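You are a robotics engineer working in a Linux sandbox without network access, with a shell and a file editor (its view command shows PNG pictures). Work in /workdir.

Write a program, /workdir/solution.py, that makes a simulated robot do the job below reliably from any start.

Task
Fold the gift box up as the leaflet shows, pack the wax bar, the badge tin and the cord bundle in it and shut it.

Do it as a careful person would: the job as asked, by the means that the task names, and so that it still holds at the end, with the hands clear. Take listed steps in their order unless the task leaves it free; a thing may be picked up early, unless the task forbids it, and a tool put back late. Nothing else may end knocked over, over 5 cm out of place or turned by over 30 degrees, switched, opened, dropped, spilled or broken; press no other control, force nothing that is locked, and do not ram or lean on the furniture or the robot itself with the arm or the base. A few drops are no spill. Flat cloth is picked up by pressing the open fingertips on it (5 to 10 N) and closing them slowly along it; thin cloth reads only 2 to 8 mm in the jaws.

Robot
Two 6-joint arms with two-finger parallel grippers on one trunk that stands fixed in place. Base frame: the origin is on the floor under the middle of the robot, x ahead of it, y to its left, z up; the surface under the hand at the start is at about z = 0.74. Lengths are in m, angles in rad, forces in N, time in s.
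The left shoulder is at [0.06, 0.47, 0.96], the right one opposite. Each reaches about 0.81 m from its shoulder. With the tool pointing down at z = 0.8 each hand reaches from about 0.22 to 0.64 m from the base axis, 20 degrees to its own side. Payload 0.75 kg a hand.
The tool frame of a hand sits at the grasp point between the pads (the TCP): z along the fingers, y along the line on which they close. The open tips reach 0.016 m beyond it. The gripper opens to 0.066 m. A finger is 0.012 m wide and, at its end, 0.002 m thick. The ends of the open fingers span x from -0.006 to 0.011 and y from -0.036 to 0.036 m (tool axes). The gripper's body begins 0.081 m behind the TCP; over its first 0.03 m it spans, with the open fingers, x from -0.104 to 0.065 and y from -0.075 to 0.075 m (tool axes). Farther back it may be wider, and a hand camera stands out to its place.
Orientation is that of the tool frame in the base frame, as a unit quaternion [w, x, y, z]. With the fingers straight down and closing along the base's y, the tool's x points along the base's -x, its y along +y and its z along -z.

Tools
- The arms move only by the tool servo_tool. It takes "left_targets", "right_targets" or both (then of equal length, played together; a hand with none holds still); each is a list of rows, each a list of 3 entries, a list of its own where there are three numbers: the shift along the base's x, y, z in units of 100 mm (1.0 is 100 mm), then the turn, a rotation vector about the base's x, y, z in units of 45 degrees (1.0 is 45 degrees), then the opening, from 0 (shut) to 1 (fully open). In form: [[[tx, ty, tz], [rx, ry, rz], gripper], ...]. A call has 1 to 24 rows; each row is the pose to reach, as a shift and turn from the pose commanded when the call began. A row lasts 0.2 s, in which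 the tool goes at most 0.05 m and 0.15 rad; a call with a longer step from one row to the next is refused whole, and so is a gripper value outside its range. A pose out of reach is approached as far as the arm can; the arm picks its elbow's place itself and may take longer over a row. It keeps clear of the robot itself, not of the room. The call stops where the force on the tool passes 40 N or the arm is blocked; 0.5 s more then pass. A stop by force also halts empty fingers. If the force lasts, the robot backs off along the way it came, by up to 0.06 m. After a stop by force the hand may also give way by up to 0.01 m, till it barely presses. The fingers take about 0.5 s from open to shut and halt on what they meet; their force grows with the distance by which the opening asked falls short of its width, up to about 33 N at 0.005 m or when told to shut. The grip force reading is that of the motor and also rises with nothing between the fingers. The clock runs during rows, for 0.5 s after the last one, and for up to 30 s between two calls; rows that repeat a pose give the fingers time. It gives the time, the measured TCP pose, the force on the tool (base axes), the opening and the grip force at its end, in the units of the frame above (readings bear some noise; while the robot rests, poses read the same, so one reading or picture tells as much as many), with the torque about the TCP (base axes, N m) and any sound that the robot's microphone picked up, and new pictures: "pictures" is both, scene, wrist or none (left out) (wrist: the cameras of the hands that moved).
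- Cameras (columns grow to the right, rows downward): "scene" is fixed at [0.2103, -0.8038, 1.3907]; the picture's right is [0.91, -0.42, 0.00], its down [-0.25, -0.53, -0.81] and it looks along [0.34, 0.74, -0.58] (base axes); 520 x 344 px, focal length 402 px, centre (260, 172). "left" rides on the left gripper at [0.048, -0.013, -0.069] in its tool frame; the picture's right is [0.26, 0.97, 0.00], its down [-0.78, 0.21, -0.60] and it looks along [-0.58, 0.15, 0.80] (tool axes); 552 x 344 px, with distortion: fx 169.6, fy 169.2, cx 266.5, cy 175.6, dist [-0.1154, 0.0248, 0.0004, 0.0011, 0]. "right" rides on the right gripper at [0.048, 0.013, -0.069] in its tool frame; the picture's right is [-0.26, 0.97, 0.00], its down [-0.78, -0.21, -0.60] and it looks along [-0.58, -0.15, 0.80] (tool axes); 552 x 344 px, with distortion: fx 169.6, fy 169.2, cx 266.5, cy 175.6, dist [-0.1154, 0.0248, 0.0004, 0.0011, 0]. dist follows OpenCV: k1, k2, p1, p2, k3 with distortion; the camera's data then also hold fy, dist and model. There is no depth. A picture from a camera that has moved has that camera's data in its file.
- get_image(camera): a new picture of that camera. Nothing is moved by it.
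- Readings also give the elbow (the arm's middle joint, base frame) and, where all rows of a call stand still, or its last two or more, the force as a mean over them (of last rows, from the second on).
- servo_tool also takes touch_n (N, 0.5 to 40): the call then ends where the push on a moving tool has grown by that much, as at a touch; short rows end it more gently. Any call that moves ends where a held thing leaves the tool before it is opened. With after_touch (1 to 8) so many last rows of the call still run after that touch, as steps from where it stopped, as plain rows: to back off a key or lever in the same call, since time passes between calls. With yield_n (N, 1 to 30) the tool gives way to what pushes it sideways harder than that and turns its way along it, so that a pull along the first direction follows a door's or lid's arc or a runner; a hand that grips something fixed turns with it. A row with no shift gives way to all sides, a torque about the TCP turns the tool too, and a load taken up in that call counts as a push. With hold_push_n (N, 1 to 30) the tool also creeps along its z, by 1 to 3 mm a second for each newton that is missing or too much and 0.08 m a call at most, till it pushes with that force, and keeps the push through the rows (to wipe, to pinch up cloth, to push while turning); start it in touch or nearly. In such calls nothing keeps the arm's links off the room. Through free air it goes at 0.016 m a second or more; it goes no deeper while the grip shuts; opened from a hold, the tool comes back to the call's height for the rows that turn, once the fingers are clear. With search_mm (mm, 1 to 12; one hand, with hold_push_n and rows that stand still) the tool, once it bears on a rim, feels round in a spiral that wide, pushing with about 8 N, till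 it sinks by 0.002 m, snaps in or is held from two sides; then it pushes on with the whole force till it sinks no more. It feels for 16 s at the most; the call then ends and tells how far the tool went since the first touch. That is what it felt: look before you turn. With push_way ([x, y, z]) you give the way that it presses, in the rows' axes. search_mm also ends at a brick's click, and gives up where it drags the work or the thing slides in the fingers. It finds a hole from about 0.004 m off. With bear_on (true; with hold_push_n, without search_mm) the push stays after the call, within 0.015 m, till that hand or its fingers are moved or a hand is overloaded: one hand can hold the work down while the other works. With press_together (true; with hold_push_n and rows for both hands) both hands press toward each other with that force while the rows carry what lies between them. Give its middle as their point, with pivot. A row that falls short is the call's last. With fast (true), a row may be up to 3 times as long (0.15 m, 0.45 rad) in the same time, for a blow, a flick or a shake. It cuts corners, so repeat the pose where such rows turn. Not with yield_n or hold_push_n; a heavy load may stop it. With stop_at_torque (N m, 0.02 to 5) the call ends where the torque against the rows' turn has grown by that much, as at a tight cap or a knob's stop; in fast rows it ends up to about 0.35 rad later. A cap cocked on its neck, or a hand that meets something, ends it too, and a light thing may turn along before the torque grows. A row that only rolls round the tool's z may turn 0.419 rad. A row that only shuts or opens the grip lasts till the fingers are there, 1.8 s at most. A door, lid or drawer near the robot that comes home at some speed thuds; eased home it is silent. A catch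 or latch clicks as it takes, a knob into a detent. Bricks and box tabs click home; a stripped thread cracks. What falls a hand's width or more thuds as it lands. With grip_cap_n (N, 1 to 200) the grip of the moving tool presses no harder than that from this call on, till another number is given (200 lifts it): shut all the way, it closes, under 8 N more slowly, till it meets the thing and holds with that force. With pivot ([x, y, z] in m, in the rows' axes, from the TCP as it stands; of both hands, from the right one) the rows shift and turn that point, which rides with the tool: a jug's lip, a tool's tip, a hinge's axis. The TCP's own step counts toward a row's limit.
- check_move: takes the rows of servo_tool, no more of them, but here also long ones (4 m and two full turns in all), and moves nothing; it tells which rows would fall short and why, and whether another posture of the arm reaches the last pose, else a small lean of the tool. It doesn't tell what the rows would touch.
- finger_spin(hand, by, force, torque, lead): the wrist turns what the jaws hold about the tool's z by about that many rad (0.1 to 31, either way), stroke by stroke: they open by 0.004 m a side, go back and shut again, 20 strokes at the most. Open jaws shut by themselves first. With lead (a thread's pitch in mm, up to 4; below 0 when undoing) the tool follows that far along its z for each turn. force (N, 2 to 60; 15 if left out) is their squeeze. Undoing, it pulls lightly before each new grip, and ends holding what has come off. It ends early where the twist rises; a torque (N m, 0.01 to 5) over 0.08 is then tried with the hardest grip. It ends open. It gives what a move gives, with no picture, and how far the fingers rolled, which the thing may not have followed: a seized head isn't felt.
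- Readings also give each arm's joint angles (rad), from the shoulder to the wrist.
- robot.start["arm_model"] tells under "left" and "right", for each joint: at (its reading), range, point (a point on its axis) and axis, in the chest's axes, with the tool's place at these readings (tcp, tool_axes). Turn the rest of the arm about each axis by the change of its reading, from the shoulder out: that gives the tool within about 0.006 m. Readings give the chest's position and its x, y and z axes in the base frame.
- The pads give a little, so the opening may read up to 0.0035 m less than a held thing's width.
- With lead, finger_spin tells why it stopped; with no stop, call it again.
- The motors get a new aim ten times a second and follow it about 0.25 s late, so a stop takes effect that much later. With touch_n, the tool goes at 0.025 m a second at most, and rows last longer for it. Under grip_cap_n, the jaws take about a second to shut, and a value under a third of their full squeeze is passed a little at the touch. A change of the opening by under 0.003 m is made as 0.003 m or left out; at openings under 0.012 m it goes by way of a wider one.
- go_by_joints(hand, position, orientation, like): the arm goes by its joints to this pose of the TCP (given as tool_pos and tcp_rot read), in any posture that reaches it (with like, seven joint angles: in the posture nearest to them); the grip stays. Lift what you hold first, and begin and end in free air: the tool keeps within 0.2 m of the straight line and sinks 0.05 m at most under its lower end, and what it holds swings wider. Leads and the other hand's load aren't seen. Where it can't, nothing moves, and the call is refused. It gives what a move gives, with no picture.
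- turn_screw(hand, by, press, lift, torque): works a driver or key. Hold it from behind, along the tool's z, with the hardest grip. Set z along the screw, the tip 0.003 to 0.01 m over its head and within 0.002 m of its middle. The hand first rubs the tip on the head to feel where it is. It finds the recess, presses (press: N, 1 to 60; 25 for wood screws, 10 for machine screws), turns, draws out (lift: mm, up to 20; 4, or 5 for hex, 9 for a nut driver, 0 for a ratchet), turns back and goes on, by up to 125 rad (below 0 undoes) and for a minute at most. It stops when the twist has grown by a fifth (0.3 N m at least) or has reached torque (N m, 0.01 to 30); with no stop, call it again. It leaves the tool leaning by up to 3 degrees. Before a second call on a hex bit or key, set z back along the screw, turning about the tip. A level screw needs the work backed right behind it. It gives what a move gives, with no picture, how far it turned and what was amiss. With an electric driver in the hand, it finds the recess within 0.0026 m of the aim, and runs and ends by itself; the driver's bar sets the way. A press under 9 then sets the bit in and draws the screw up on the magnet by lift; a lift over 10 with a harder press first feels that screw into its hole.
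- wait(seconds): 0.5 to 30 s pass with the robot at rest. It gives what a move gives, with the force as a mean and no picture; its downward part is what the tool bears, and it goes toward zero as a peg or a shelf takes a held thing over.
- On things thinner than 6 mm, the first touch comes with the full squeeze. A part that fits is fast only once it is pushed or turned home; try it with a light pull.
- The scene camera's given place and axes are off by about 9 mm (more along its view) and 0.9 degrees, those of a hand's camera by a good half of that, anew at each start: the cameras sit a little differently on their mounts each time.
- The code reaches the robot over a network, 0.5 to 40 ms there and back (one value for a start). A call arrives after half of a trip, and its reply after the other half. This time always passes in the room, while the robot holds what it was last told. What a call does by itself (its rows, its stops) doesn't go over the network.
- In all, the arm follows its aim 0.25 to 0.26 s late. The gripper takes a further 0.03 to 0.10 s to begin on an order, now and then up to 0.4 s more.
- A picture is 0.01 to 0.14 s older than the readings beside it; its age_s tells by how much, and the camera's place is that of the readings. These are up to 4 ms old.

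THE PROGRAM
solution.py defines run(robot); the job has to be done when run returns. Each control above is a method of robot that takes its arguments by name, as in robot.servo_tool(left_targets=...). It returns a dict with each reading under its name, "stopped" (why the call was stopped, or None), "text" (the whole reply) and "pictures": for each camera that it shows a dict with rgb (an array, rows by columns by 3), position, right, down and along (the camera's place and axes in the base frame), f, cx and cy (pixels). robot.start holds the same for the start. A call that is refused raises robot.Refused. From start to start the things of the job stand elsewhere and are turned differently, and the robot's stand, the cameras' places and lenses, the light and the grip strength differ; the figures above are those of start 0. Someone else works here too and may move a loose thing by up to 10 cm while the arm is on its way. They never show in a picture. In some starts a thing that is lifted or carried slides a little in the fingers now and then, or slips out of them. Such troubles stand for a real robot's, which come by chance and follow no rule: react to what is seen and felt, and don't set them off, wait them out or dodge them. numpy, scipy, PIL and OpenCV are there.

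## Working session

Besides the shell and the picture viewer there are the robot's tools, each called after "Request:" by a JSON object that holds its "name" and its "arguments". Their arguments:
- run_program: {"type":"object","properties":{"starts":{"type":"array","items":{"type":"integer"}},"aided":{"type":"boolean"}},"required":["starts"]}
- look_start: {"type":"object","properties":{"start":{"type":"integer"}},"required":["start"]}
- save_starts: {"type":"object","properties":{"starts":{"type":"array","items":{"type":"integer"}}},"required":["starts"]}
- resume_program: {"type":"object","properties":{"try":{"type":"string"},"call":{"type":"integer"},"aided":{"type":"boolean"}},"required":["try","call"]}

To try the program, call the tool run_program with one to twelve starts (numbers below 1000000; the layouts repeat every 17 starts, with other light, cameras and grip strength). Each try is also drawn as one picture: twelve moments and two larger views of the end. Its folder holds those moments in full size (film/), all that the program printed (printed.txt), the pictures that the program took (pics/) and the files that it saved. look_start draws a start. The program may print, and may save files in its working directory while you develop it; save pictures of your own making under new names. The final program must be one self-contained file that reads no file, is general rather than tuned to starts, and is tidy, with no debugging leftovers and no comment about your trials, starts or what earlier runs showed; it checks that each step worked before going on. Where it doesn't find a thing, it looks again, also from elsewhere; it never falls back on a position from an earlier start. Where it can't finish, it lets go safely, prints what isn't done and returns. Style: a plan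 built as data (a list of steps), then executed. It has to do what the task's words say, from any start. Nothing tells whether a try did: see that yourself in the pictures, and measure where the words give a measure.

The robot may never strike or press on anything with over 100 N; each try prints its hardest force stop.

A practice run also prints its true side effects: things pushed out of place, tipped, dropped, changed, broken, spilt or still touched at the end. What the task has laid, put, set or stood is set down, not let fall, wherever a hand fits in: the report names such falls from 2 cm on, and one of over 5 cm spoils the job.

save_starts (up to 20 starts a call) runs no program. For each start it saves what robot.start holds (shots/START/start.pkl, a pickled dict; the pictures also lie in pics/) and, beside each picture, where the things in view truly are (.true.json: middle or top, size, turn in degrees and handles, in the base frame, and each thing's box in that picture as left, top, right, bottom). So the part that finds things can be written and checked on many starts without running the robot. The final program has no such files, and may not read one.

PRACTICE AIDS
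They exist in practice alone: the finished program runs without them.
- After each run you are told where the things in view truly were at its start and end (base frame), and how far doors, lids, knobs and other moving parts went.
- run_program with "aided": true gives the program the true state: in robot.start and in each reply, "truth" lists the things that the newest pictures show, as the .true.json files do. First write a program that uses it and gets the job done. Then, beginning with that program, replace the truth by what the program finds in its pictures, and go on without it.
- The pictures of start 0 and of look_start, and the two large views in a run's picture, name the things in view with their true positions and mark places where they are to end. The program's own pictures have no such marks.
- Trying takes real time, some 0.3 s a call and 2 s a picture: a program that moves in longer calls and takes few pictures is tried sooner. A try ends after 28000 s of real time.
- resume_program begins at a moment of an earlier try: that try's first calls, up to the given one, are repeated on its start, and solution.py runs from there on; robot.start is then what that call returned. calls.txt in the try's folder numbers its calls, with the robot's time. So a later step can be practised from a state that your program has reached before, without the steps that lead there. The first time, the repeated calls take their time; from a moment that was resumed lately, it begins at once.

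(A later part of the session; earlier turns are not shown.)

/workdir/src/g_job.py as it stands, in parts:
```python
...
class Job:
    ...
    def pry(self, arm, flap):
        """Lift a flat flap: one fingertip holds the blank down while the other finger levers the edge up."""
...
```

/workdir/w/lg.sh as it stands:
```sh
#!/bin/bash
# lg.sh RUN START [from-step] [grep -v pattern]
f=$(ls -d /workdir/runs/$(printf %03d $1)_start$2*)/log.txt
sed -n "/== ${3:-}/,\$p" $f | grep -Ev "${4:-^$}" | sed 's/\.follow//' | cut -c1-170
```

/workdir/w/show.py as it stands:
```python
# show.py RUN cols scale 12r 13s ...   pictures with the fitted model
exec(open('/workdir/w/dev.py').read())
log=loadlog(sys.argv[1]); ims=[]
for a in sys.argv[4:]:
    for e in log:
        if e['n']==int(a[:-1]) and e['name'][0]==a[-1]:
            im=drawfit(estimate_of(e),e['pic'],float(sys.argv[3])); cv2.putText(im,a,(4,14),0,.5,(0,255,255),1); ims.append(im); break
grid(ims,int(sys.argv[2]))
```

Request:
{"name": "run_program", "arguments": {"starts": [2,7,0,13], "aided": true}}

```text
start 2: the program ran to its end; ended at 534 s after 255 calls; force stops 0; side effects: none; picture: runs/029_start2/film.png
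truly, at the start (base frame, m): gift box middle [0.399, -0.073, 0.741], turned 178.0 degrees; wax bar middle [0.434, 0.276, 0.749], turned -179.0 degrees; gift box inside top [0.399, -0.075, 0.743], turned 178.0 degrees; badge tin middle [0.579, 0.126, 0.749], turned 38.0 degrees; cord bundle middle [0.547, 0.277, 0.749], turned -89.0 degrees; gift box right side middle [0.297, -0.07, 0.741], turned to -0.0 degrees (shut 90.0, open 0.0); gift box inner wall middle [0.403, 0.092, 0.741], turned to 0.0 degrees (shut 90.0, open 0.0); gift box right front ear middle [0.3, 0.037, 0.741], turned to -0.0 degrees (shut 90.0, open 0.0); gift box front wall middle [0.402, 0.034, 0.741], turned to -0.0 degrees (shut 90.0, open 0.0); gift box right back ear middle [0.294, -0.177, 0.741], turned to 0.0 degrees (shut 90.0, open 0.0); gift box back wall middle [0.396, -0.18, 0.741], turned to -0.0 degrees (shut 90.0, open 0.0); gift box wall top middle [0.403, 0.063, 0.741], turned to -0.0 degrees (shut 90.0, open 0.0); gift box left side middle [0.501, -0.076, 0.741], turned to -0.0 degrees (shut 90.0, open 0.0); gift box left front ear middle [0.504, 0.032, 0.741], turned to -0.0 degrees (shut 90.0, open 0.0); gift box left back ear middle [0.498, -0.182, 0.741], turned to 0.0 degrees (shut 90.0, open 0.0); gift box right lid wing middle [0.301, -0.283, 0.741], turned to 0.0 degrees (shut 90.0, open 0.0)
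truly, at the end (base frame, m): gift box middle [0.333, 0.002, 0.742], turned -180.0 degrees; wax bar middle [0.439, 0.324, 0.749], turned -89.0 degrees; gift box inside top [0.333, 0.0, 0.743], turned -180.0 degrees; badge tin middle [0.515, 0.225, 0.749], turned -10.0 degrees; cord bundle middle [0.539, 0.33, 0.749], turned -89.0 degrees; gift box left front ear middle [0.383, 0.084, 0.77], turned to 83.6 degrees (shut 90.0, open 0.0); gift box lid middle [0.333, -0.207, 0.741], turned to 0.0 degrees (shut 90.0, open 0.0); gift box front wall middle [0.332, 0.109, 0.742], turned to 0.4 degrees (shut 90.0, open 0.0); gift box right front ear middle [0.281, 0.083, 0.771], turned to 84.5 degrees (shut 90.0, open 0.0); gift box left side middle [0.412, 0.002, 0.767], turned to 83.3 degrees (shut 90.0, open 0.0); gift box wall top middle [0.332, 0.138, 0.742], turned to -0.1 degrees (shut 90.0, open 0.0); gift box left lid wing middle [0.425, -0.21, 0.742], turned to 0.3 degrees (shut 90.0, open 0.0); gift box right lid wing middle [0.242, -0.211, 0.742], turned to 0.3 degrees (shut 90.0, open 0.0); gift box inner wall middle [0.332, 0.167, 0.742], turned to 0.1 degrees (shut 90.0, open 0.0); gift box lid flap middle [0.334, -0.305, 0.742], turned to 0.0 degrees (shut 90.0, open 0.0); gift box back wall middle [0.333, -0.105, 0.742], turned to -0.0 degrees (shut 90.0, open 0.0)
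truly, parts that move: gift box right side turns from 90 (shut) to 0 (open) degrees: -0 at the start, -0 to 137.7 on the way, 82.1 at the end; gift box inner wall turns from 90 (shut) to 0 (open) degrees: 0 at the start, 0 to 0.5 on the way, 0.1 at the end; gift box right front ear turns from 90 (shut) to 0 (open) degrees: -0 at the start, -4.4 to 143.7 on the way, 84.5 at the end; gift box front wall turns from 90 (shut) to 0 (open) degrees: -0 at the start, -0.7 to 0.4 on the way, 0.4 at the end; gift box right back ear turns from 90 (shut) to 0 (open) degrees: 0 at the start, -4.5 to 143.6 on the way, 84.1 at the end; gift box back wall turns from 90 (shut) to 0 (open) degrees: -0 at the start, -1.7 to 0.2 on the way, -0 at the end; gift box wall top turns from 90 (shut) to 0 (open) degrees: -0 at the start, -0.1 to 0.1 on the way, -0.1 at the end; gift box left side turns from 90 (shut) to 0 (open) degrees: -0 at the start, -0 to 139.7 on the way, 83.3 at the end
#255 534s lift_off.follow r [-1 212 79] L0 e[0.6 1.5 -4.0] F[-1 -1 -4] w65.7/0 | 333,2,-180 
END call 255 real 439s s+=82 inner=0 fe+=84 front=0 be+=84 back=-0 rim=-0 s-=83 fe-=84 be-=84 w+=0 lid=0 w-=0 flap=0

start 7: the program ran to its end; ended at 560 s after 254 calls; force stops 0; side effects: none; picture: runs/029_start7/film.png
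truly, at the start (base frame, m): gift box middle [0.39, -0.269, 0.741], turned 163.0 degrees; wax bar middle [0.559, 0.059, 0.749], turned -61.0 degrees; gift box inside top [0.39, -0.27, 0.743], turned 163.0 degrees; badge tin middle [0.614, -0.123, 0.749], turned 26.0 degrees; cord bundle middle [0.511, -0.057, 0.749], turned -6.0 degrees; gift box right side middle [0.292, -0.24, 0.741], turned to -0.0 degrees (shut 90.0, open 0.0); gift box back wall middle [0.36, -0.371, 0.741], turned to -0.0 degrees (shut 90.0, open 0.0); gift box right back ear middle [0.262, -0.342, 0.741], turned to 0.0 degrees (shut 90.0, open 0.0); gift box front wall middle [0.421, -0.166, 0.741], turned to -0.0 degrees (shut 90.0, open 0.0); gift box right front ear middle [0.323, -0.137, 0.741], turned to -0.0 degrees (shut 90.0, open 0.0); gift box left side middle [0.488, -0.298, 0.741], turned to -0.0 degrees (shut 90.0, open 0.0); gift box wall top middle [0.429, -0.138, 0.741], turned to -0.0 degrees (shut 90.0, open 0.0); gift box left back ear middle [0.457, -0.4, 0.741], turned to 0.0 degrees (shut 90.0, open 0.0); gift box inner wall middle [0.437, -0.111, 0.741], turned to 0.0 degrees (shut 90.0, open 0.0); gift box left front ear middle [0.518, -0.195, 0.741], turned to -0.0 degrees (shut 90.0, open 0.0); gift box lid middle [0.331, -0.469, 0.741], turned to 0.0 degrees (shut 90.0, open 0.0)
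truly, at the end (base frame, m): gift box middle [0.337, 0.005, 0.742], turned -180.0 degrees; wax bar middle [0.437, 0.325, 0.749], turned -90.0 degrees; gift box inside top [0.337, 0.004, 0.743], turned -180.0 degrees; badge tin middle [0.515, 0.225, 0.749], turned 5.0 degrees; cord bundle middle [0.539, 0.324, 0.749], turned 90.0 degrees; gift box left front ear middle [0.388, 0.087, 0.77], turned to 84.2 degrees (shut 90.0, open 0.0); gift box lid middle [0.338, -0.204, 0.741], turned to 0.0 degrees (shut 90.0, open 0.0); gift box front wall middle [0.337, 0.113, 0.742], turned to 0.2 degrees (shut 90.0, open 0.0); gift box left side middle [0.417, 0.006, 0.767], turned to 83.5 degrees (shut 90.0, open 0.0); gift box right front ear middle [0.286, 0.086, 0.771], turned to 84.9 degrees (shut 90.0, open 0.0); gift box wall top middle [0.337, 0.142, 0.742], turned to -0.2 degrees (shut 90.0, open 0.0); gift box right lid wing middle [0.246, -0.207, 0.742], turned to 0.1 degrees (shut 90.0, open 0.0); gift box left lid wing middle [0.429, -0.207, 0.742], turned to 0.1 degrees (shut 90.0, open 0.0); gift box inner wall middle [0.337, 0.17, 0.742], turned to 0.2 degrees (shut 90.0, open 0.0); gift box lid flap middle [0.338, -0.301, 0.742], turned to 0.4 degrees (shut 90.0, open 0.0); gift box back wall middle [0.338, -0.102, 0.742], turned to -0.0 degrees (shut 90.0, open 0.0)
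truly, parts that move: gift box right side turns from 90 (shut) to 0 (open) degrees: -0 at the start, -0 to 138.4 on the way, 82.5 at the end; gift box back wall turns from 90 (shut) to 0 (open) degrees: -0 at the start, -0.7 to 0.5 on the way, -0 at the end; gift box right back ear turns from 90 (shut) to 0 (open) degrees: 0 at the start, -5.5 to 143.9 on the way, 85 at the end; gift box front wall turns from 90 (shut) to 0 (open) degrees: -0 at the start, -2.4 to 0.3 on the way, 0.2 at the end; gift box right front ear turns from 90 (shut) to 0 (open) degrees: -0 at the start, -5.4 to 143.8 on the way, 84.9 at the end; gift box left side turns from 90 (shut) to 0 (open) degrees: -0 at the start, -0 to 140 on the way, 83.5 at the end; gift box wall top turns from 90 (shut) to 0 (open) degrees: -0 at the start, -0.2 to 0.8 on the way, -0.2 at the end; gift box left back ear turns from 90 (shut) to 0 (open) degrees: 0 at the start, -7.9 to 142.3 on the way, 83.8 at the end
#254 560s lift_off.follow r [2 211 81] L0 e[0.6 1.4 -2.0] F[-0 1 -4] w66.0/0 | 337,5,-180 
END call 254 real 440s s+=82 back=-0 be+=85 front=0 fe+=85 s-=84 rim=-0 be-=84 inner=0 fe-=84 lid=0 w+=0 w-=0 flap=0

start 0: the program ran to its end; ended at 559 s after 264 calls; force stops 0; side effects: none; picture: runs/029_start0/film.png
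truly, at the start (base frame, m): gift box middle [0.423, -0.214, 0.741], turned 26.0 degrees; wax bar middle [0.605, 0.078, 0.749], turned -110.0 degrees; gift box inside top [0.422, -0.213, 0.743], turned 26.0 degrees; badge tin middle [0.432, 0.215, 0.749], turned -55.0 degrees; cord bundle middle [0.718, 0.209, 0.749], turned 79.0 degrees; gift box back wall middle [0.376, -0.118, 0.741], turned to -0.0 degrees (shut 90.0, open 0.0); gift box right back ear middle [0.468, -0.074, 0.741], turned to 0.0 degrees (shut 90.0, open 0.0); gift box left back ear middle [0.284, -0.162, 0.741], turned to 0.0 degrees (shut 90.0, open 0.0); gift box lid middle [0.332, -0.026, 0.741], turned to 0.0 degrees (shut 90.0, open 0.0); gift box right side middle [0.515, -0.17, 0.741], turned to -0.0 degrees (shut 90.0, open 0.0); gift box left side middle [0.33, -0.258, 0.741], turned to -0.0 degrees (shut 90.0, open 0.0); gift box right lid wing middle [0.414, 0.017, 0.741], turned to 0.0 degrees (shut 90.0, open 0.0); gift box left lid wing middle [0.248, -0.062, 0.741], turned to 0.0 degrees (shut 90.0, open 0.0); gift box front wall middle [0.469, -0.311, 0.741], turned to -0.0 degrees (shut 90.0, open 0.0); gift box right front ear middle [0.561, -0.267, 0.741], turned to -0.0 degrees (shut 90.0, open 0.0); gift box left front ear middle [0.377, -0.355, 0.741], turned to -0.0 degrees (shut 90.0, open 0.0)
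truly, at the end (base frame, m): gift box middle [0.335, 0.005, 0.742], turned 180.0 degrees; wax bar middle [0.505, 0.138, 0.749], turned -90.0 degrees; gift box inside top [0.335, 0.004, 0.743], turned 180.0 degrees; badge tin middle [0.444, 0.324, 0.749], turned -117.0 degrees; cord bundle middle [0.546, 0.326, 0.749], turned 91.0 degrees; gift box left front ear middle [0.387, 0.086, 0.771], turned to 84.0 degrees (shut 90.0, open 0.0); gift box lid middle [0.334, -0.204, 0.741], turned to 0.0 degrees (shut 90.0, open 0.0); gift box front wall middle [0.336, 0.113, 0.742], turned to 0.3 degrees (shut 90.0, open 0.0); gift box left side middle [0.415, 0.005, 0.767], turned to 82.5 degrees (shut 90.0, open 0.0); gift box right front ear middle [0.284, 0.087, 0.771], turned to 83.5 degrees (shut 90.0, open 0.0); gift box wall top middle [0.336, 0.141, 0.742], turned to -0.1 degrees (shut 90.0, open 0.0); gift box left lid wing middle [0.426, -0.208, 0.742], turned to 0.7 degrees (shut 90.0, open 0.0); gift box right lid wing middle [0.243, -0.207, 0.742], turned to 0.2 degrees (shut 90.0, open 0.0); gift box inner wall middle [0.336, 0.17, 0.742], turned to 0.1 degrees (shut 90.0, open 0.0); gift box lid flap middle [0.334, -0.301, 0.742], turned to 0.0 degrees (shut 90.0, open 0.0); gift box back wall middle [0.335, -0.102, 0.742], turned to -0.0 degrees (shut 90.0, open 0.0)
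truly, parts that move: gift box back wall turns from 90 (shut) to 0 (open) degrees: -0 at the start, -1.8 to 0.5 on the way, -0 at the end; gift box right back ear turns from 90 (shut) to 0 (open) degrees: 0 at the start, -4.6 to 143.5 on the way, 84.4 at the end; gift box left back ear turns from 90 (shut) to 0 (open) degrees: 0 at the start, -5.3 to 142.7 on the way, 84.2 at the end; gift box lid turns from 90 (shut) to 0 (open) degrees: 0 at the start, 0 to 1.8 on the way, 0 at the end; gift box right side turns from 90 (shut) to 0 (open) degrees: -0 at the start, -0 to 137.8 on the way, 82.1 at the end; gift box left side turns from 90 (shut) to 0 (open) degrees: -0 at the start, -0 to 138.3 on the way, 82.5 at the end; gift box right lid wing turns from 90 (shut) to 0 (open) degrees: 0 at the start, 0 to 0.2 on the way, 0.2 at the end; gift box left lid wing turns from 90 (shut) to 0 (open) degrees: 0 at the start, 0 to 0.8 on the way, 0.7 at the end
#264 559s lift_off.follow r [0 211 82] L0 e[0.1 1.1 -1.1] F[1 -0 -3] w65.9/0 | 335,5,180 
END call 264 real 458s back=-0 be+=84 be-=84 lid=0 s+=82 s-=82 w+=0 w-=1 front=0 fe+=84 fe-=84 rim=-0 inner=0 flap=0

start 13: the program ran to its end; ended at 556 s after 265 calls; force stops 0; side effects: none; picture: runs/029_start13/film.png
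truly, at the start (base frame, m): gift box middle [0.445, -0.093, 0.741], turned 144.0 degrees; wax bar middle [0.514, 0.246, 0.749], turned 92.0 degrees; gift box inside top [0.444, -0.095, 0.743], turned 144.0 degrees; badge tin middle [0.352, 0.265, 0.749], turned 135.0 degrees; cord bundle middle [0.679, 0.251, 0.749], turned -61.0 degrees; gift box right side middle [0.362, -0.034, 0.741], turned to -0.0 degrees (shut 90.0, open 0.0); gift box right back ear middle [0.3, -0.121, 0.741], turned to 0.0 degrees (shut 90.0, open 0.0); gift box back wall middle [0.383, -0.18, 0.741], turned to -0.0 degrees (shut 90.0, open 0.0); gift box right front ear middle [0.425, 0.054, 0.741], turned to -0.0 degrees (shut 90.0, open 0.0); gift box front wall middle [0.508, -0.006, 0.741], turned to -0.0 degrees (shut 90.0, open 0.0); gift box right lid wing middle [0.247, -0.213, 0.741], turned to 0.0 degrees (shut 90.0, open 0.0); gift box wall top middle [0.524, 0.018, 0.741], turned to -0.0 degrees (shut 90.0, open 0.0); gift box left side middle [0.528, -0.153, 0.741], turned to -0.0 degrees (shut 90.0, open 0.0); gift box lid middle [0.323, -0.263, 0.741], turned to 0.0 degrees (shut 90.0, open 0.0); gift box inner wall middle [0.541, 0.041, 0.741], turned to 0.0 degrees (shut 90.0, open 0.0); gift box left back ear middle [0.466, -0.239, 0.741], turned to 0.0 degrees (shut 90.0, open 0.0)
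truly, at the end (base frame, m): gift box middle [0.336, -0.001, 0.742], turned -180.0 degrees; wax bar middle [0.499, 0.14, 0.749], turned 90.0 degrees; gift box inside top [0.336, -0.002, 0.743], turned -180.0 degrees; badge tin middle [0.439, 0.323, 0.749], turned 93.0 degrees; cord bundle middle [0.539, 0.327, 0.749], turned -91.0 degrees; gift box left front ear middle [0.387, 0.081, 0.771], turned to 84.2 degrees (shut 90.0, open 0.0); gift box lid middle [0.337, -0.21, 0.741], turned to 0.0 degrees (shut 90.0, open 0.0); gift box front wall middle [0.336, 0.107, 0.742], turned to 0.4 degrees (shut 90.0, open 0.0); gift box left side middle [0.416, 0.0, 0.767], turned to 82.6 degrees (shut 90.0, open 0.0); gift box right front ear middle [0.285, 0.08, 0.771], turned to 84.2 degrees (shut 90.0, open 0.0); gift box wall top middle [0.335, 0.136, 0.742], turned to -0.2 degrees (shut 90.0, open 0.0); gift box right lid wing middle [0.245, -0.214, 0.742], turned to 0.1 degrees (shut 90.0, open 0.0); gift box left lid wing middle [0.429, -0.213, 0.742], turned to 0.4 degrees (shut 90.0, open 0.0); gift box inner wall middle [0.335, 0.164, 0.742], turned to 0.2 degrees (shut 90.0, open 0.0); gift box lid flap middle [0.337, -0.307, 0.742], turned to 0.1 degrees (shut 90.0, open 0.0); gift box back wall middle [0.336, -0.108, 0.742], turned to -0.0 degrees (shut 90.0, open 0.0)
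truly, parts that move: gift box right side turns from 90 (shut) to 0 (open) degrees: -0 at the start, -0 to 138.4 on the way, 82.5 at the end; gift box right back ear turns from 90 (shut) to 0 (open) degrees: 0 at the start, -5.4 to 143.8 on the way, 84.8 at the end; gift box back wall turns from 90 (shut) to 0 (open) degrees: -0 at the start, -1.2 to 0.6 on the way, -0 at the end; gift box right front ear turns from 90 (shut) to 0 (open) degrees: -0 at the start, -5.3 to 143.4 on the way, 84.2 at the end; gift box front wall turns from 90 (shut) to 0 (open) degrees: -0 at the start, -2.1 to 1 on the way, 0.4 at the end; gift box right lid wing turns from 90 (shut) to 0 (open) degrees: 0 at the start, 0 to 0.1 on the way, 0.1 at the end; gift box wall top turns from 90 (shut) to 0 (open) degrees: -0 at the start, -0.2 to 0.5 on the way, -0.2 at the end; gift box left side turns from 90 (shut) to 0 (open) degrees: -0 at the start, -0 to 138.4 on the way, 82.6 at the end
#265 556s lift_off.follow r [1 210 80] L0 e[1.0 0.6 -3.0] F[1 1 -4] w66.0/0 | 336,-1,-180 
END call 265 real 449s s+=82 be+=85 back=-0 fe+=84 front=0 w+=0 rim=-0 s-=83 lid=0 inner=0 be-=84 w-=0 flap=0 fe-=84
```

View /workdir/runs/029_start7/film.png

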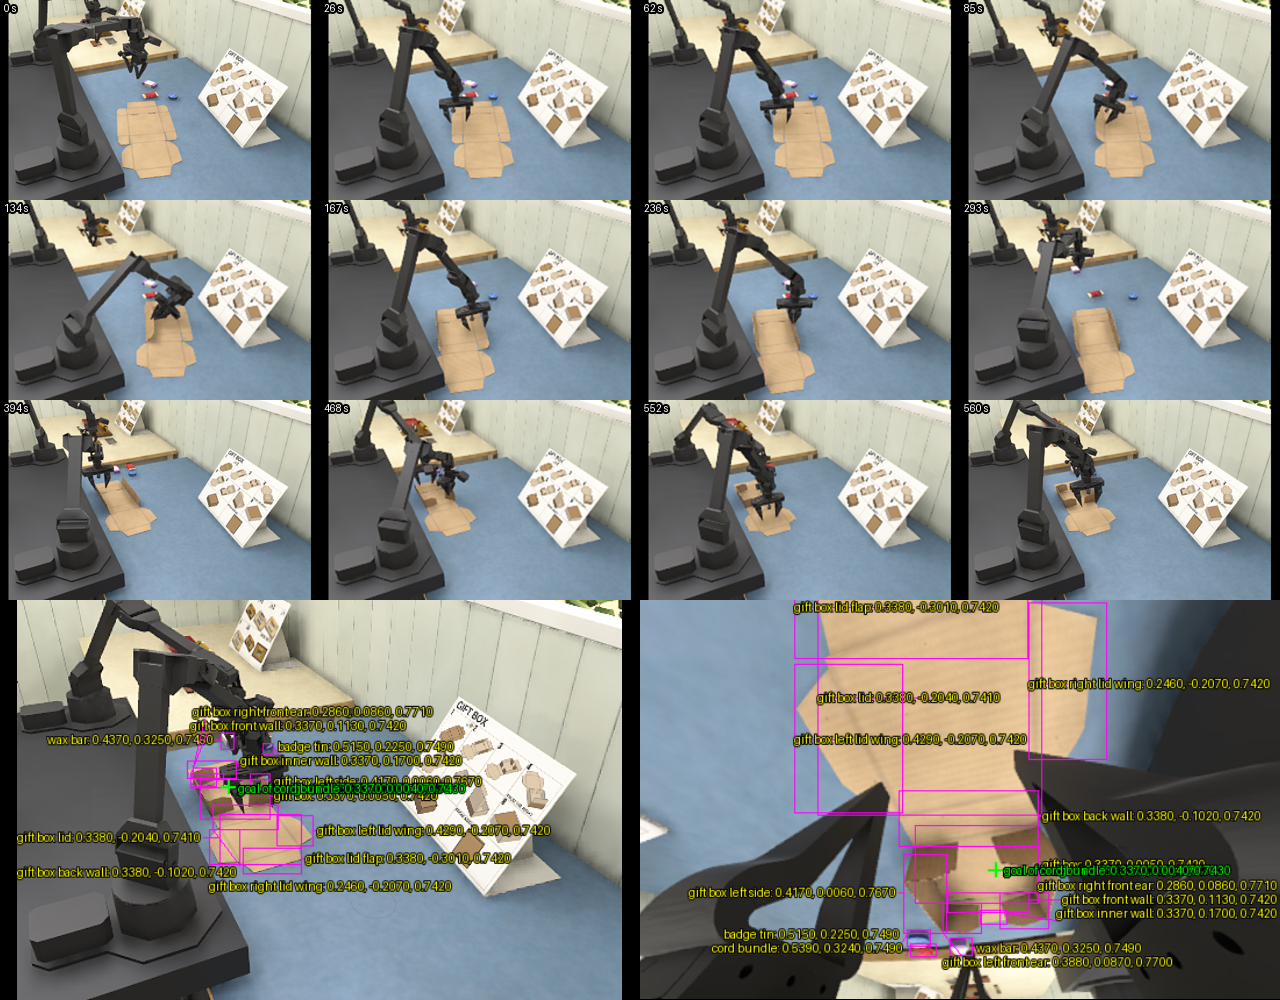

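```bash
cd /workdir; for s in 2 7 0 13; do grep -c "pry.press" runs/029_start$s/log.txt; grep -E "REJ|HALT" runs/029_start$s/log.txt | cut -c1-140; done; w/lg.sh 29 7 clear 'travel' | sed -n '1,45p;' | cut -c1-120; w/lg.sh 29 7 frontears travel | cut -c1-130
```

```text
5
#67 look r 85/25/5 REJECTED moved[0. 0. 0.] err[-3.7 -0.4 -0.4] 
#139 look r 21/69/8 REJECTED moved[0. 0. 0.] err[ 7.6 -1.8 -2.3] s+=85(81)
#235 look l 63/17/16 REJECTED moved[0. 0. 0.] err[ 2.4 -2.6 -0.4] s+=86(82) s-=80(83)
6
#59 look r 67/31/4 REJECTED moved[0. 0. 0.] err[-7.4  3.9 -0.5] 
#106 look r 28/9/1 REJECTED moved[0. 0. 0.] err[ 3.4 -4.7 -0.9] s+=86(82)
#223 look r 91/37/2 REJECTED moved[0. 0. 0.] err[-2.7 -3.5 -0.4] s+=86(82) s-=78(83)
#234 look l 57/25/5 REJECTED moved[0. 0. 0.] err[-3.6 -3.4 -0.3] s+=86(82) s-=78(83)
#235 look l 56/25/2 REJECTED moved[0. 0. 0.] err[-2.1 -3.8 -0.4] s+=86(82) s-=78(83)
#243 look l 88/27/3 REJECTED moved[0. 0. 0.] err[-0.8 -4.3 -0.1] s+=86(82) s-=78(83)
4
#140 look r 17/46/4 REJECTED moved[0. 0. 0.] err[-1.3  8.6  0.1] 
#208 look r 102/34/3 REJECTED moved[0. 0. 0.] err[ 1.5 -1.2  0. ] s-=81(78)
5
#153 look r 31/47/14 REJECTED moved[0. 0. 0.] err[ 4.3  4.1 -1.2] s+=82(78)
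#154 look r 33/39/7 REJECTED moved[0. 0. 0.] err[-21.4 -84.7  -0.4] s+=82(78)
#202 look r 176/22/109 REJECTED moved[0. 0. 0.] err[-21.4 -84.7  -0.4] s+=82(78)
#245 look l 64/23/2 REJECTED moved[0. 0. 0.] err[ 4.1  0.1 -0.3] 
#246 look l 64/24/2 REJECTED moved[0. 0. 0.] err[ 2.7  0.1 -0.1] 
== clear at call 114
#118 spot wax miss 1.5 at 565,55,-61 true 559,59,-61 z749 tilt0
#119 250s drag_item l [-139 -424 26] L25 e[-2.6 0.1 1.8] F[-2 1 2] w0.0/24 | 325,-314,166 
#120 251s drag_item.press l [-139 -424 20] L25 e[-2.2 -0.5 2.9] F[-1 -1 10] w0.0/25 | 325,-314,166 
#121 255s drag_item l [-30 -469 18] L1 e[-2.8 1.4 0.5] F[-10 5 6] w0.0/24 | 325,-314,166 
#122 256s drag_item l [-29 -469 71] L0 e[1.1 -0.1 -6.5] F[1 1 -3] w0.0/24 | 325,-314,166 
#125 spot wax miss 0.8 at 472,130,-61 true 467,133,-60 z749 tilt0
#127 spot wax miss 0.7 at 472,130,-60 true 467,133,-60 z749 tilt0
#128 263s pick l [-27 -469 4] L0 e[-0.4 0.8 1.9] F[-0 0 2] w65.8/0 | 325,-314,166 
#129 265s pick l [-26 -469 3] L0 e[0.6 0.5 0.3] F[5 -2 4] w39.1/18 | 325,-314,166 
#132 270s set_down l [55 -646 3] L0 e[2.2 -1.7 0.6] F[3 -1 7] w39.4/18 | 325,-314,166 
#133 273s set_down l [52 -646 72] L0 e[-0.7 -1.1 0.1] F[0 -0 -2] w52.3/0 | 325,-314,166 
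#137 spot cor miss 0.6 at 512,-59,-6 true 511,-57,-6 z749 tilt0
#138 284s drag_item r [-119 -298 24] L13 e[-2.8 1.5 -0.2] F[0 -1 2] w0.0/24 | 325,-314,166 
#139 285s drag_item.press r [-120 -298 19] L13 e[-2.9 1.2 2.2] F[-4 -2 14] w0.0/24 | 325,-314,166 
#140 286s drag_item.press r [-119 -298 20] L13 e[-2.8 1.3 2.3] F[3 6 9] w0.0/24 | 325,-314,166 
#141 290s drag_item r [31 -351 17] L10 e[0.3 3.2 0.2] F[3 9 1] w0.0/24 | 325,-314,166 
#142 292s drag_item r [32 -349 73] L10 e[0.3 1.7 -4.3] F[-1 -1 -3] w0.0/24 | 325,-314,166 
#146 spot cor miss 1.7 at 450,-14,-1 true 444,-10,0 z749 tilt0
#148 spot cor miss 1.0 at 449,-13,-1 true 444,-10,0 z749 tilt0
#149 306s drag_item l [-44 -326 25] L16 e[-0.0 0.0 0.3] F[-2 1 1] w24.0/0 | 325,-314,166 
#150 307s drag_item.press l [-43 -327 18] L15 e[1.0 -1.2 0.9] F[-2 2 13] w0.0/6 | 325,-314,166 
#151 307s drag_item.press l [-43 -327 18] L15 e[0.9 -1.1 0.9] F[-2 2 10] w0.0/6 | 325,-314,166 
#152 310s drag_item l [25 -375 17] L0 e[-1.0 -0.4 -0.6] F[-8 6 2] w0.0/6 | 325,-314,166 
#153 312s drag_item l [25 -376 72] L0 e[-0.2 -1.3 -4.8] F[1 1 -3] w0.0/6 | 325,-314,166 
#156 spot cor miss 0.9 at 401,51,-2 true 396,53,-2 z749 tilt0
#158 spot cor miss 0.7 at 401,52,-2 true 396,53,-2 z749 tilt0
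#159 320s pick l [21 -375 2] L0 e[1.1 0.1 -0.6] F[1 -0 2] w65.8/0 | 325,-314,166 
#160 322s pick l [21 -375 1] L0 e[1.1 0.4 -1.7] F[-2 1 5] w44.2/18 | 325,-314,166 
#163 328s set_down l [-43 -674 2] L0 e[0.2 -1.2 -0.1] F[-1 0 2] w44.2/17 | 325,-314,166 
#164 330s set_down l [-42 -673 70] L1 e[1.6 -1.0 -2.4] F[0 0 -4] w57.1/0 | 325,-314,166 
#168 spot bad miss 1.8 at 613,-126,13 true 614,-123,26 z749 tilt0
#169 341s drag_item r [-232 -262 22] L23 e[0.5 0.4 -2.7] F[-1 -0 2] w0.0/24 | 325,-314,166 
#170 342s drag_item.press r [-233 -264 21] L24 e[-0.7 -1.3 3.6] F[-5 -5 13] w0.0/23 | 325,-314,166 
#171 342s drag_item.press r [-233 -264 21] L24 e[-0.4 -1.1 3.8] F[2 3 10] w0.0/24 | 325,-314,166 
#173 350s drag_item r [27 -352 20] L10 e[-3.8 2.3 2.8] F[2 10 5] w0.0/24 | 325,-314,166 
#174 351s drag_item r [27 -353 77] L10 e[-0.1 -0.9 -2.7] F[-0 -1 -2] w0.0/23 | 325,-314,166 
#178 spot bad miss 1.7 at 391,32,-82 true 387,34,51 z749 tilt0
#180 spot bad miss 1.4 at 391,33,46 true 387,34,51 z749 tilt0
#181 365s pick l [23 -353 3] L0 e[-0.9 0.5 0.7] F[1 0 2] w66.0/0 | 325,-314,166 
#182 367s pick l [24 -353 2] L0 e[-0.4 0.0 -0.3] F[6 -5 3] w49.4/18 | 325,-314,166 
#185 373s set_down l [-47 -571 2] L0 e[-0.0 -1.9 0.1] F[-2 -1 8] w49.4/18 | 325,-314,166 
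#186 375s set_down l [-47 -570 73] L0 e[0.3 -0.8 0.4] F[1 -0 -2] w62.4/0 | 325,-314,166 
== middle at call 186
#190 look r 98/23/37 moved[-5.3 -0.8  1.5] err[-13.8  -0.6  -0.6] s+=86(72) s-=71(83)
== frontears at call 224
#229 look r 228/1/8 moved[-1.   1.2  0.1] err[-3.6 -3.4 -0.3] s+=86(82) s-=78(83)
#230 487s hold_down r [1 211 9] L0 e[0.7 0.9 0.2] F[0 0 2] w66.0/0 | 340,5,180 
#231 489s hold_down.press r [1 211 2] L0 e[0.8 1.3 -0.5] F[0 0 21] w65.5/0 | 340,5,180 
#232 489s hold_down.press r [1 211 3] L0 e[1.0 1.3 -0.4] F[2 1 16] w65.8/0 | 340,5,180 
#234 look l 57/25/5 REJECTED moved[0. 0. 0.] err[-3.6 -3.4 -0.3] s+=86(82) s-=78(83)
#235 look s 240/6/0 moved[ 1.6 -0.5 -0.1] err[-2.1 -3.8 -0.4] s+=86(82) s-=78(83)
#235 look l 56/25/2 REJECTED moved[0. 0. 0.] err[-2.1 -3.8 -0.4] s+=86(82) s-=78(83)
#236 498s turn_ear l [80 -115 31] L0 e[0.5 -0.4 0.5] F[-1 1 3] w38.9/0 | 340,5,180 
#237 499s turn_ear l [77 -115 31] L0 e[0.2 -0.5 0.5] F[3 -5 1] w1.9/31 | 338,5,-180 s+=89 fe+=0
#239 510s turn_ear l [56 -50 30] L0 e[1.0 -0.1 0.4] F[4 -5 1] w1.9/31 | 338,5,-180 fe+=143
#240 518s wait l [56 -49 30] L0 e[1.0 0.1 0.1] F[1 -4 3] w1.9/31 | 338,5,-180 s+=90
#241 521s turn_ear l [41 -82 30] L0 e[-0.0 0.3 0.3] F[-3 6 -1] w1.9/31 | 338,5,-180 fe+=85
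#242 524s turn_ear l [42 -82 84] L0 e[0.8 -0.1 -0.9] F[1 1 -3] w25.9/0 | 338,5,-180 s+=82
#243 look s 228/1/0 moved[-0.8 -0.5  0.3] err[-0.8 -4.3 -0.1] s+=86(82) s-=78(83)
#243 look l 88/27/3 REJECTED moved[0. 0. 0.] err[-0.8 -4.3 -0.1] s+=86(82) s-=78(83)
#245 look l 132/13/6 moved[-1.8 -1.1  0.1] err[-2.6 -5.4  0. ] s+=86(82) s-=79(83)
#246 532s turn_ear l [-81 -115 32] L0 e[-1.9 -0.4 2.0] F[-1 1 1] w39.8/0 | 338,5,-180 
#247 533s turn_ear l [-80 -115 31] L0 e[-3.6 -0.7 1.0] F[-9 8 0] w1.9/31 | 338,5,-180 s-=91 fe-=0
#249 544s turn_ear l [-56 -51 32] L0 e[-1.2 -1.1 1.6] F[6 -7 0] w1.9/31 | 337,6,-180 fe-=142
#250 552s wait l [-56 -51 31] L0 e[-1.4 -1.1 1.5] F[3 -6 1] w1.9/31 | 337,6,-180 
#251 555s turn_ear l [-43 -83 31] L0 e[-2.1 -0.6 0.6] F[-4 6 0] w1.9/31 | 337,6,-180 fe-=84
#252 558s turn_ear l [-42 -84 82] L0 e[-1.3 -1.9 -2.8] F[-0 0 -3] w25.9/0 | 337,6,-180 s-=84
#253 look s 231/0/0 moved[ 0.3  0.6 -0. ] err[-1.3 -5.8  0. ] s+=86(82) s-=79(84)
#253 look l 83/18/3 moved[ 1.6  0.4 -0.1] err[ 0.3 -5.4 -0. ] s+=86(82) s-=79(84) fe-=87(84)
#254 560s lift_off r [2 211 81] L0 e[0.6 1.4 -2.0] F[-0 1 -4] w66.0/0 | 337,5,-180 
END call 254 real 440s s+=82 back=-0 be+=85 front=0 fe+=85 s-=84 rim=-0 be-=84 inner=0 fe-=84 lid=0 w+=0 w-=0 flap=0
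```

```bash
cd /workdir; cat w/dev.py | head -40; python3 w/show.py 029_start7 2 1.1 59r 223r 234l 243l; w/lg.sh 29 13 side2 'travel' | sed -n '/#14[5-9]/,/#160/p' | cut -c1-130 | head -20
```

```text
import glob,pickle,sys,os
for f in sorted(glob.glob('/workdir/src/[a-e]_*.py')): exec(open(f).read())
np.set_printoptions(precision=1,suppress=True,linewidth=200)
SH={'back wall':'back','right back ear':'back ear+','left back ear':'back ear-','lid':'lid','right side':'side+','left side':'side-','right lid wing':'wing+','left lid wing':'wing-','front wall':'front','right front ear':'front ear+','left front ear':'front ear-','wall top':'rim','inner wall':'inner','lid flap':'flap'}
def rundir(n): return '/workdir/runs/'+n if '_' in str(n) else sorted(glob.glob('/workdir/runs/*'))[-1] if n=='L' else glob.glob(f'/workdir/runs/{int(n):03d}_*')[0]
def loadlog(n):
    d=rundir(n); log=pickle.load(open(d+'/log.pkl','rb'))
    for e in log:
        for c,p in e['pictures'].items(): p['rgb']=cv2.imread(d+'/'+p['file'])[...,::-1].copy()
    return log
def toolpose(e,h):
    q=e[h+'_tcp_rot']; return pose(Rotation.from_quat([*q[1:],q[0]]).as_matrix(),1000*np.array(e[h+'_tool_pos']))
def truebox(e):
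    T={t['name']:t for t in e['truth']}; b=T['gift box']; yaw=b['yaw']
    a=T.get('gift box inner wall'); c=T.get('gift box lid') or T.get('gift box back wall')
    if a and c:
        d=np.array(c['pivot'])-a['pivot']; y2=np.degrees(np.arctan2(d[1],d[0]))-90
        if abs(wrap(y2-yaw))<.8 and np.linalg.norm(d[:2])>.15: yaw=y2
    return flat_pose(b['centre'][0]*1e3,b['centre'][1]*1e3,yaw),{SH[n[9:]]:t['now'] for n,t in T.items() if n[9:] in SH}
def drawbox(pic,cam,angles,sc=1.5,f=None):
    im=cv2.resize(pic.rgb[...,::-1],None,fx=sc,fy=sc,interpolation=cv2.INTER_CUBIC); P=panel_poses(angles)
    for n,p in PANELS.items():
        pts=np.vstack([c+np.outer(np.linspace(0,1,30),e) for c,e in zip(p.corners,p.edges)]); pts=apply(P[n],np.c_[pts,np.full(len(pts),CARD/2)])
        vis=first_hit(P,cam[:3,3],pts)>.97; q=apply(inv(cam),pts); uv=pic.project(q)
        for u in uv[vis&(q[:,2]>10)&pic.shows(q,0)]: im[int((u[1]+.5)*sc),int((u[0]+.5)*sc)]=(255,255,0)
    if f:
        for u,r in zip(f['target'],f['r']): cv2.circle(im,tuple(((u+.5)*sc).astype(int)),1,(0,255,0) if abs(r)<1 else (0,0,255),-1)
    return im
def grid(ims,cols,name='/workdir/w/a.png'):
    H=max(i.shape[0] for i in ims);W=max(i.shape[1] for i in ims)
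    ims=[np.pad(i,((0,H-i.shape[0]),(0,W-i.shape[1]),(0,0))) for i in ims]
    while len(ims)%cols: ims.append(ims[0]*0)
    cv2.imwrite(name,np.vstack([np.hstack(ims[i:i+cols]) for i in range(0,len(ims),cols)]))

def drawfit(est,pic,sc=1.5):
    u=np.r_[est.x,np.zeros(6)]; im=drawbox(pic,est.view(pic,u),est.angles,sc); o=est.outline(pic,u); a=o.agreement()
    for p,v,f in zip(o.pixels,a,o.free):
        if f: cv2.circle(im,tuple(((p+.5)*sc).astype(int)),1,(0,255,0) if v>.5 else (0,0,255) if v<-.5 else (0,255,255),-1)
    return im
def readq(r,h):
#145 look r 52/7/1 moved[-4.1 -1.8  0.7] err[ 1.3  0.1 -0.2] s-=42(43)
#148 276s bend r [-48 1 25] L49 e[1.1 0.7 -0.1] F[-1 -2 8] w2.0/33 | 309,-309,166 s+=79 s-=138 be-=-2 fe-=-2
#149 286s wait r [-48 1 24] L49 e[1.9 1.1 -0.7] F[-3 -2 6] w1.6/33 | 309,-310,166 be-=-6 fe-=-5
#150 289s bend r [-78 1 37] L5 e[1.2 0.6 0.2] F[4 3 1] w1.6/33 | 311,-312,167 front=1 s-=84 be-=-1 fe-=-1
#151 291s bend r [-78 0 88] L5 e[1.6 0.3 0.7] F[0 0 -4] w39.6/0 | 311,-312,167 s-=82
#153 look r 31/47/14 REJECTED moved[0. 0. 0.] err[ 4.3  4.1 -1.2] s+=82(78)
#154 look s 66/11/1 moved[2.3 9.2 0.8] err[-21.4 -84.7  -0.4] s+=82(78) s-=79(82)
#154 look r 33/39/7 REJECTED moved[0. 0. 0.] err[-21.4 -84.7  -0.4] s+=82(78)
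== clear at call 154
#158 spot bad miss 3.2 at 359,266,-55 true 352,265,-45 z749 tilt0
#160 spot bad miss 2.5 at 357,259,76 true 352,265,-45 z749 tilt0
```

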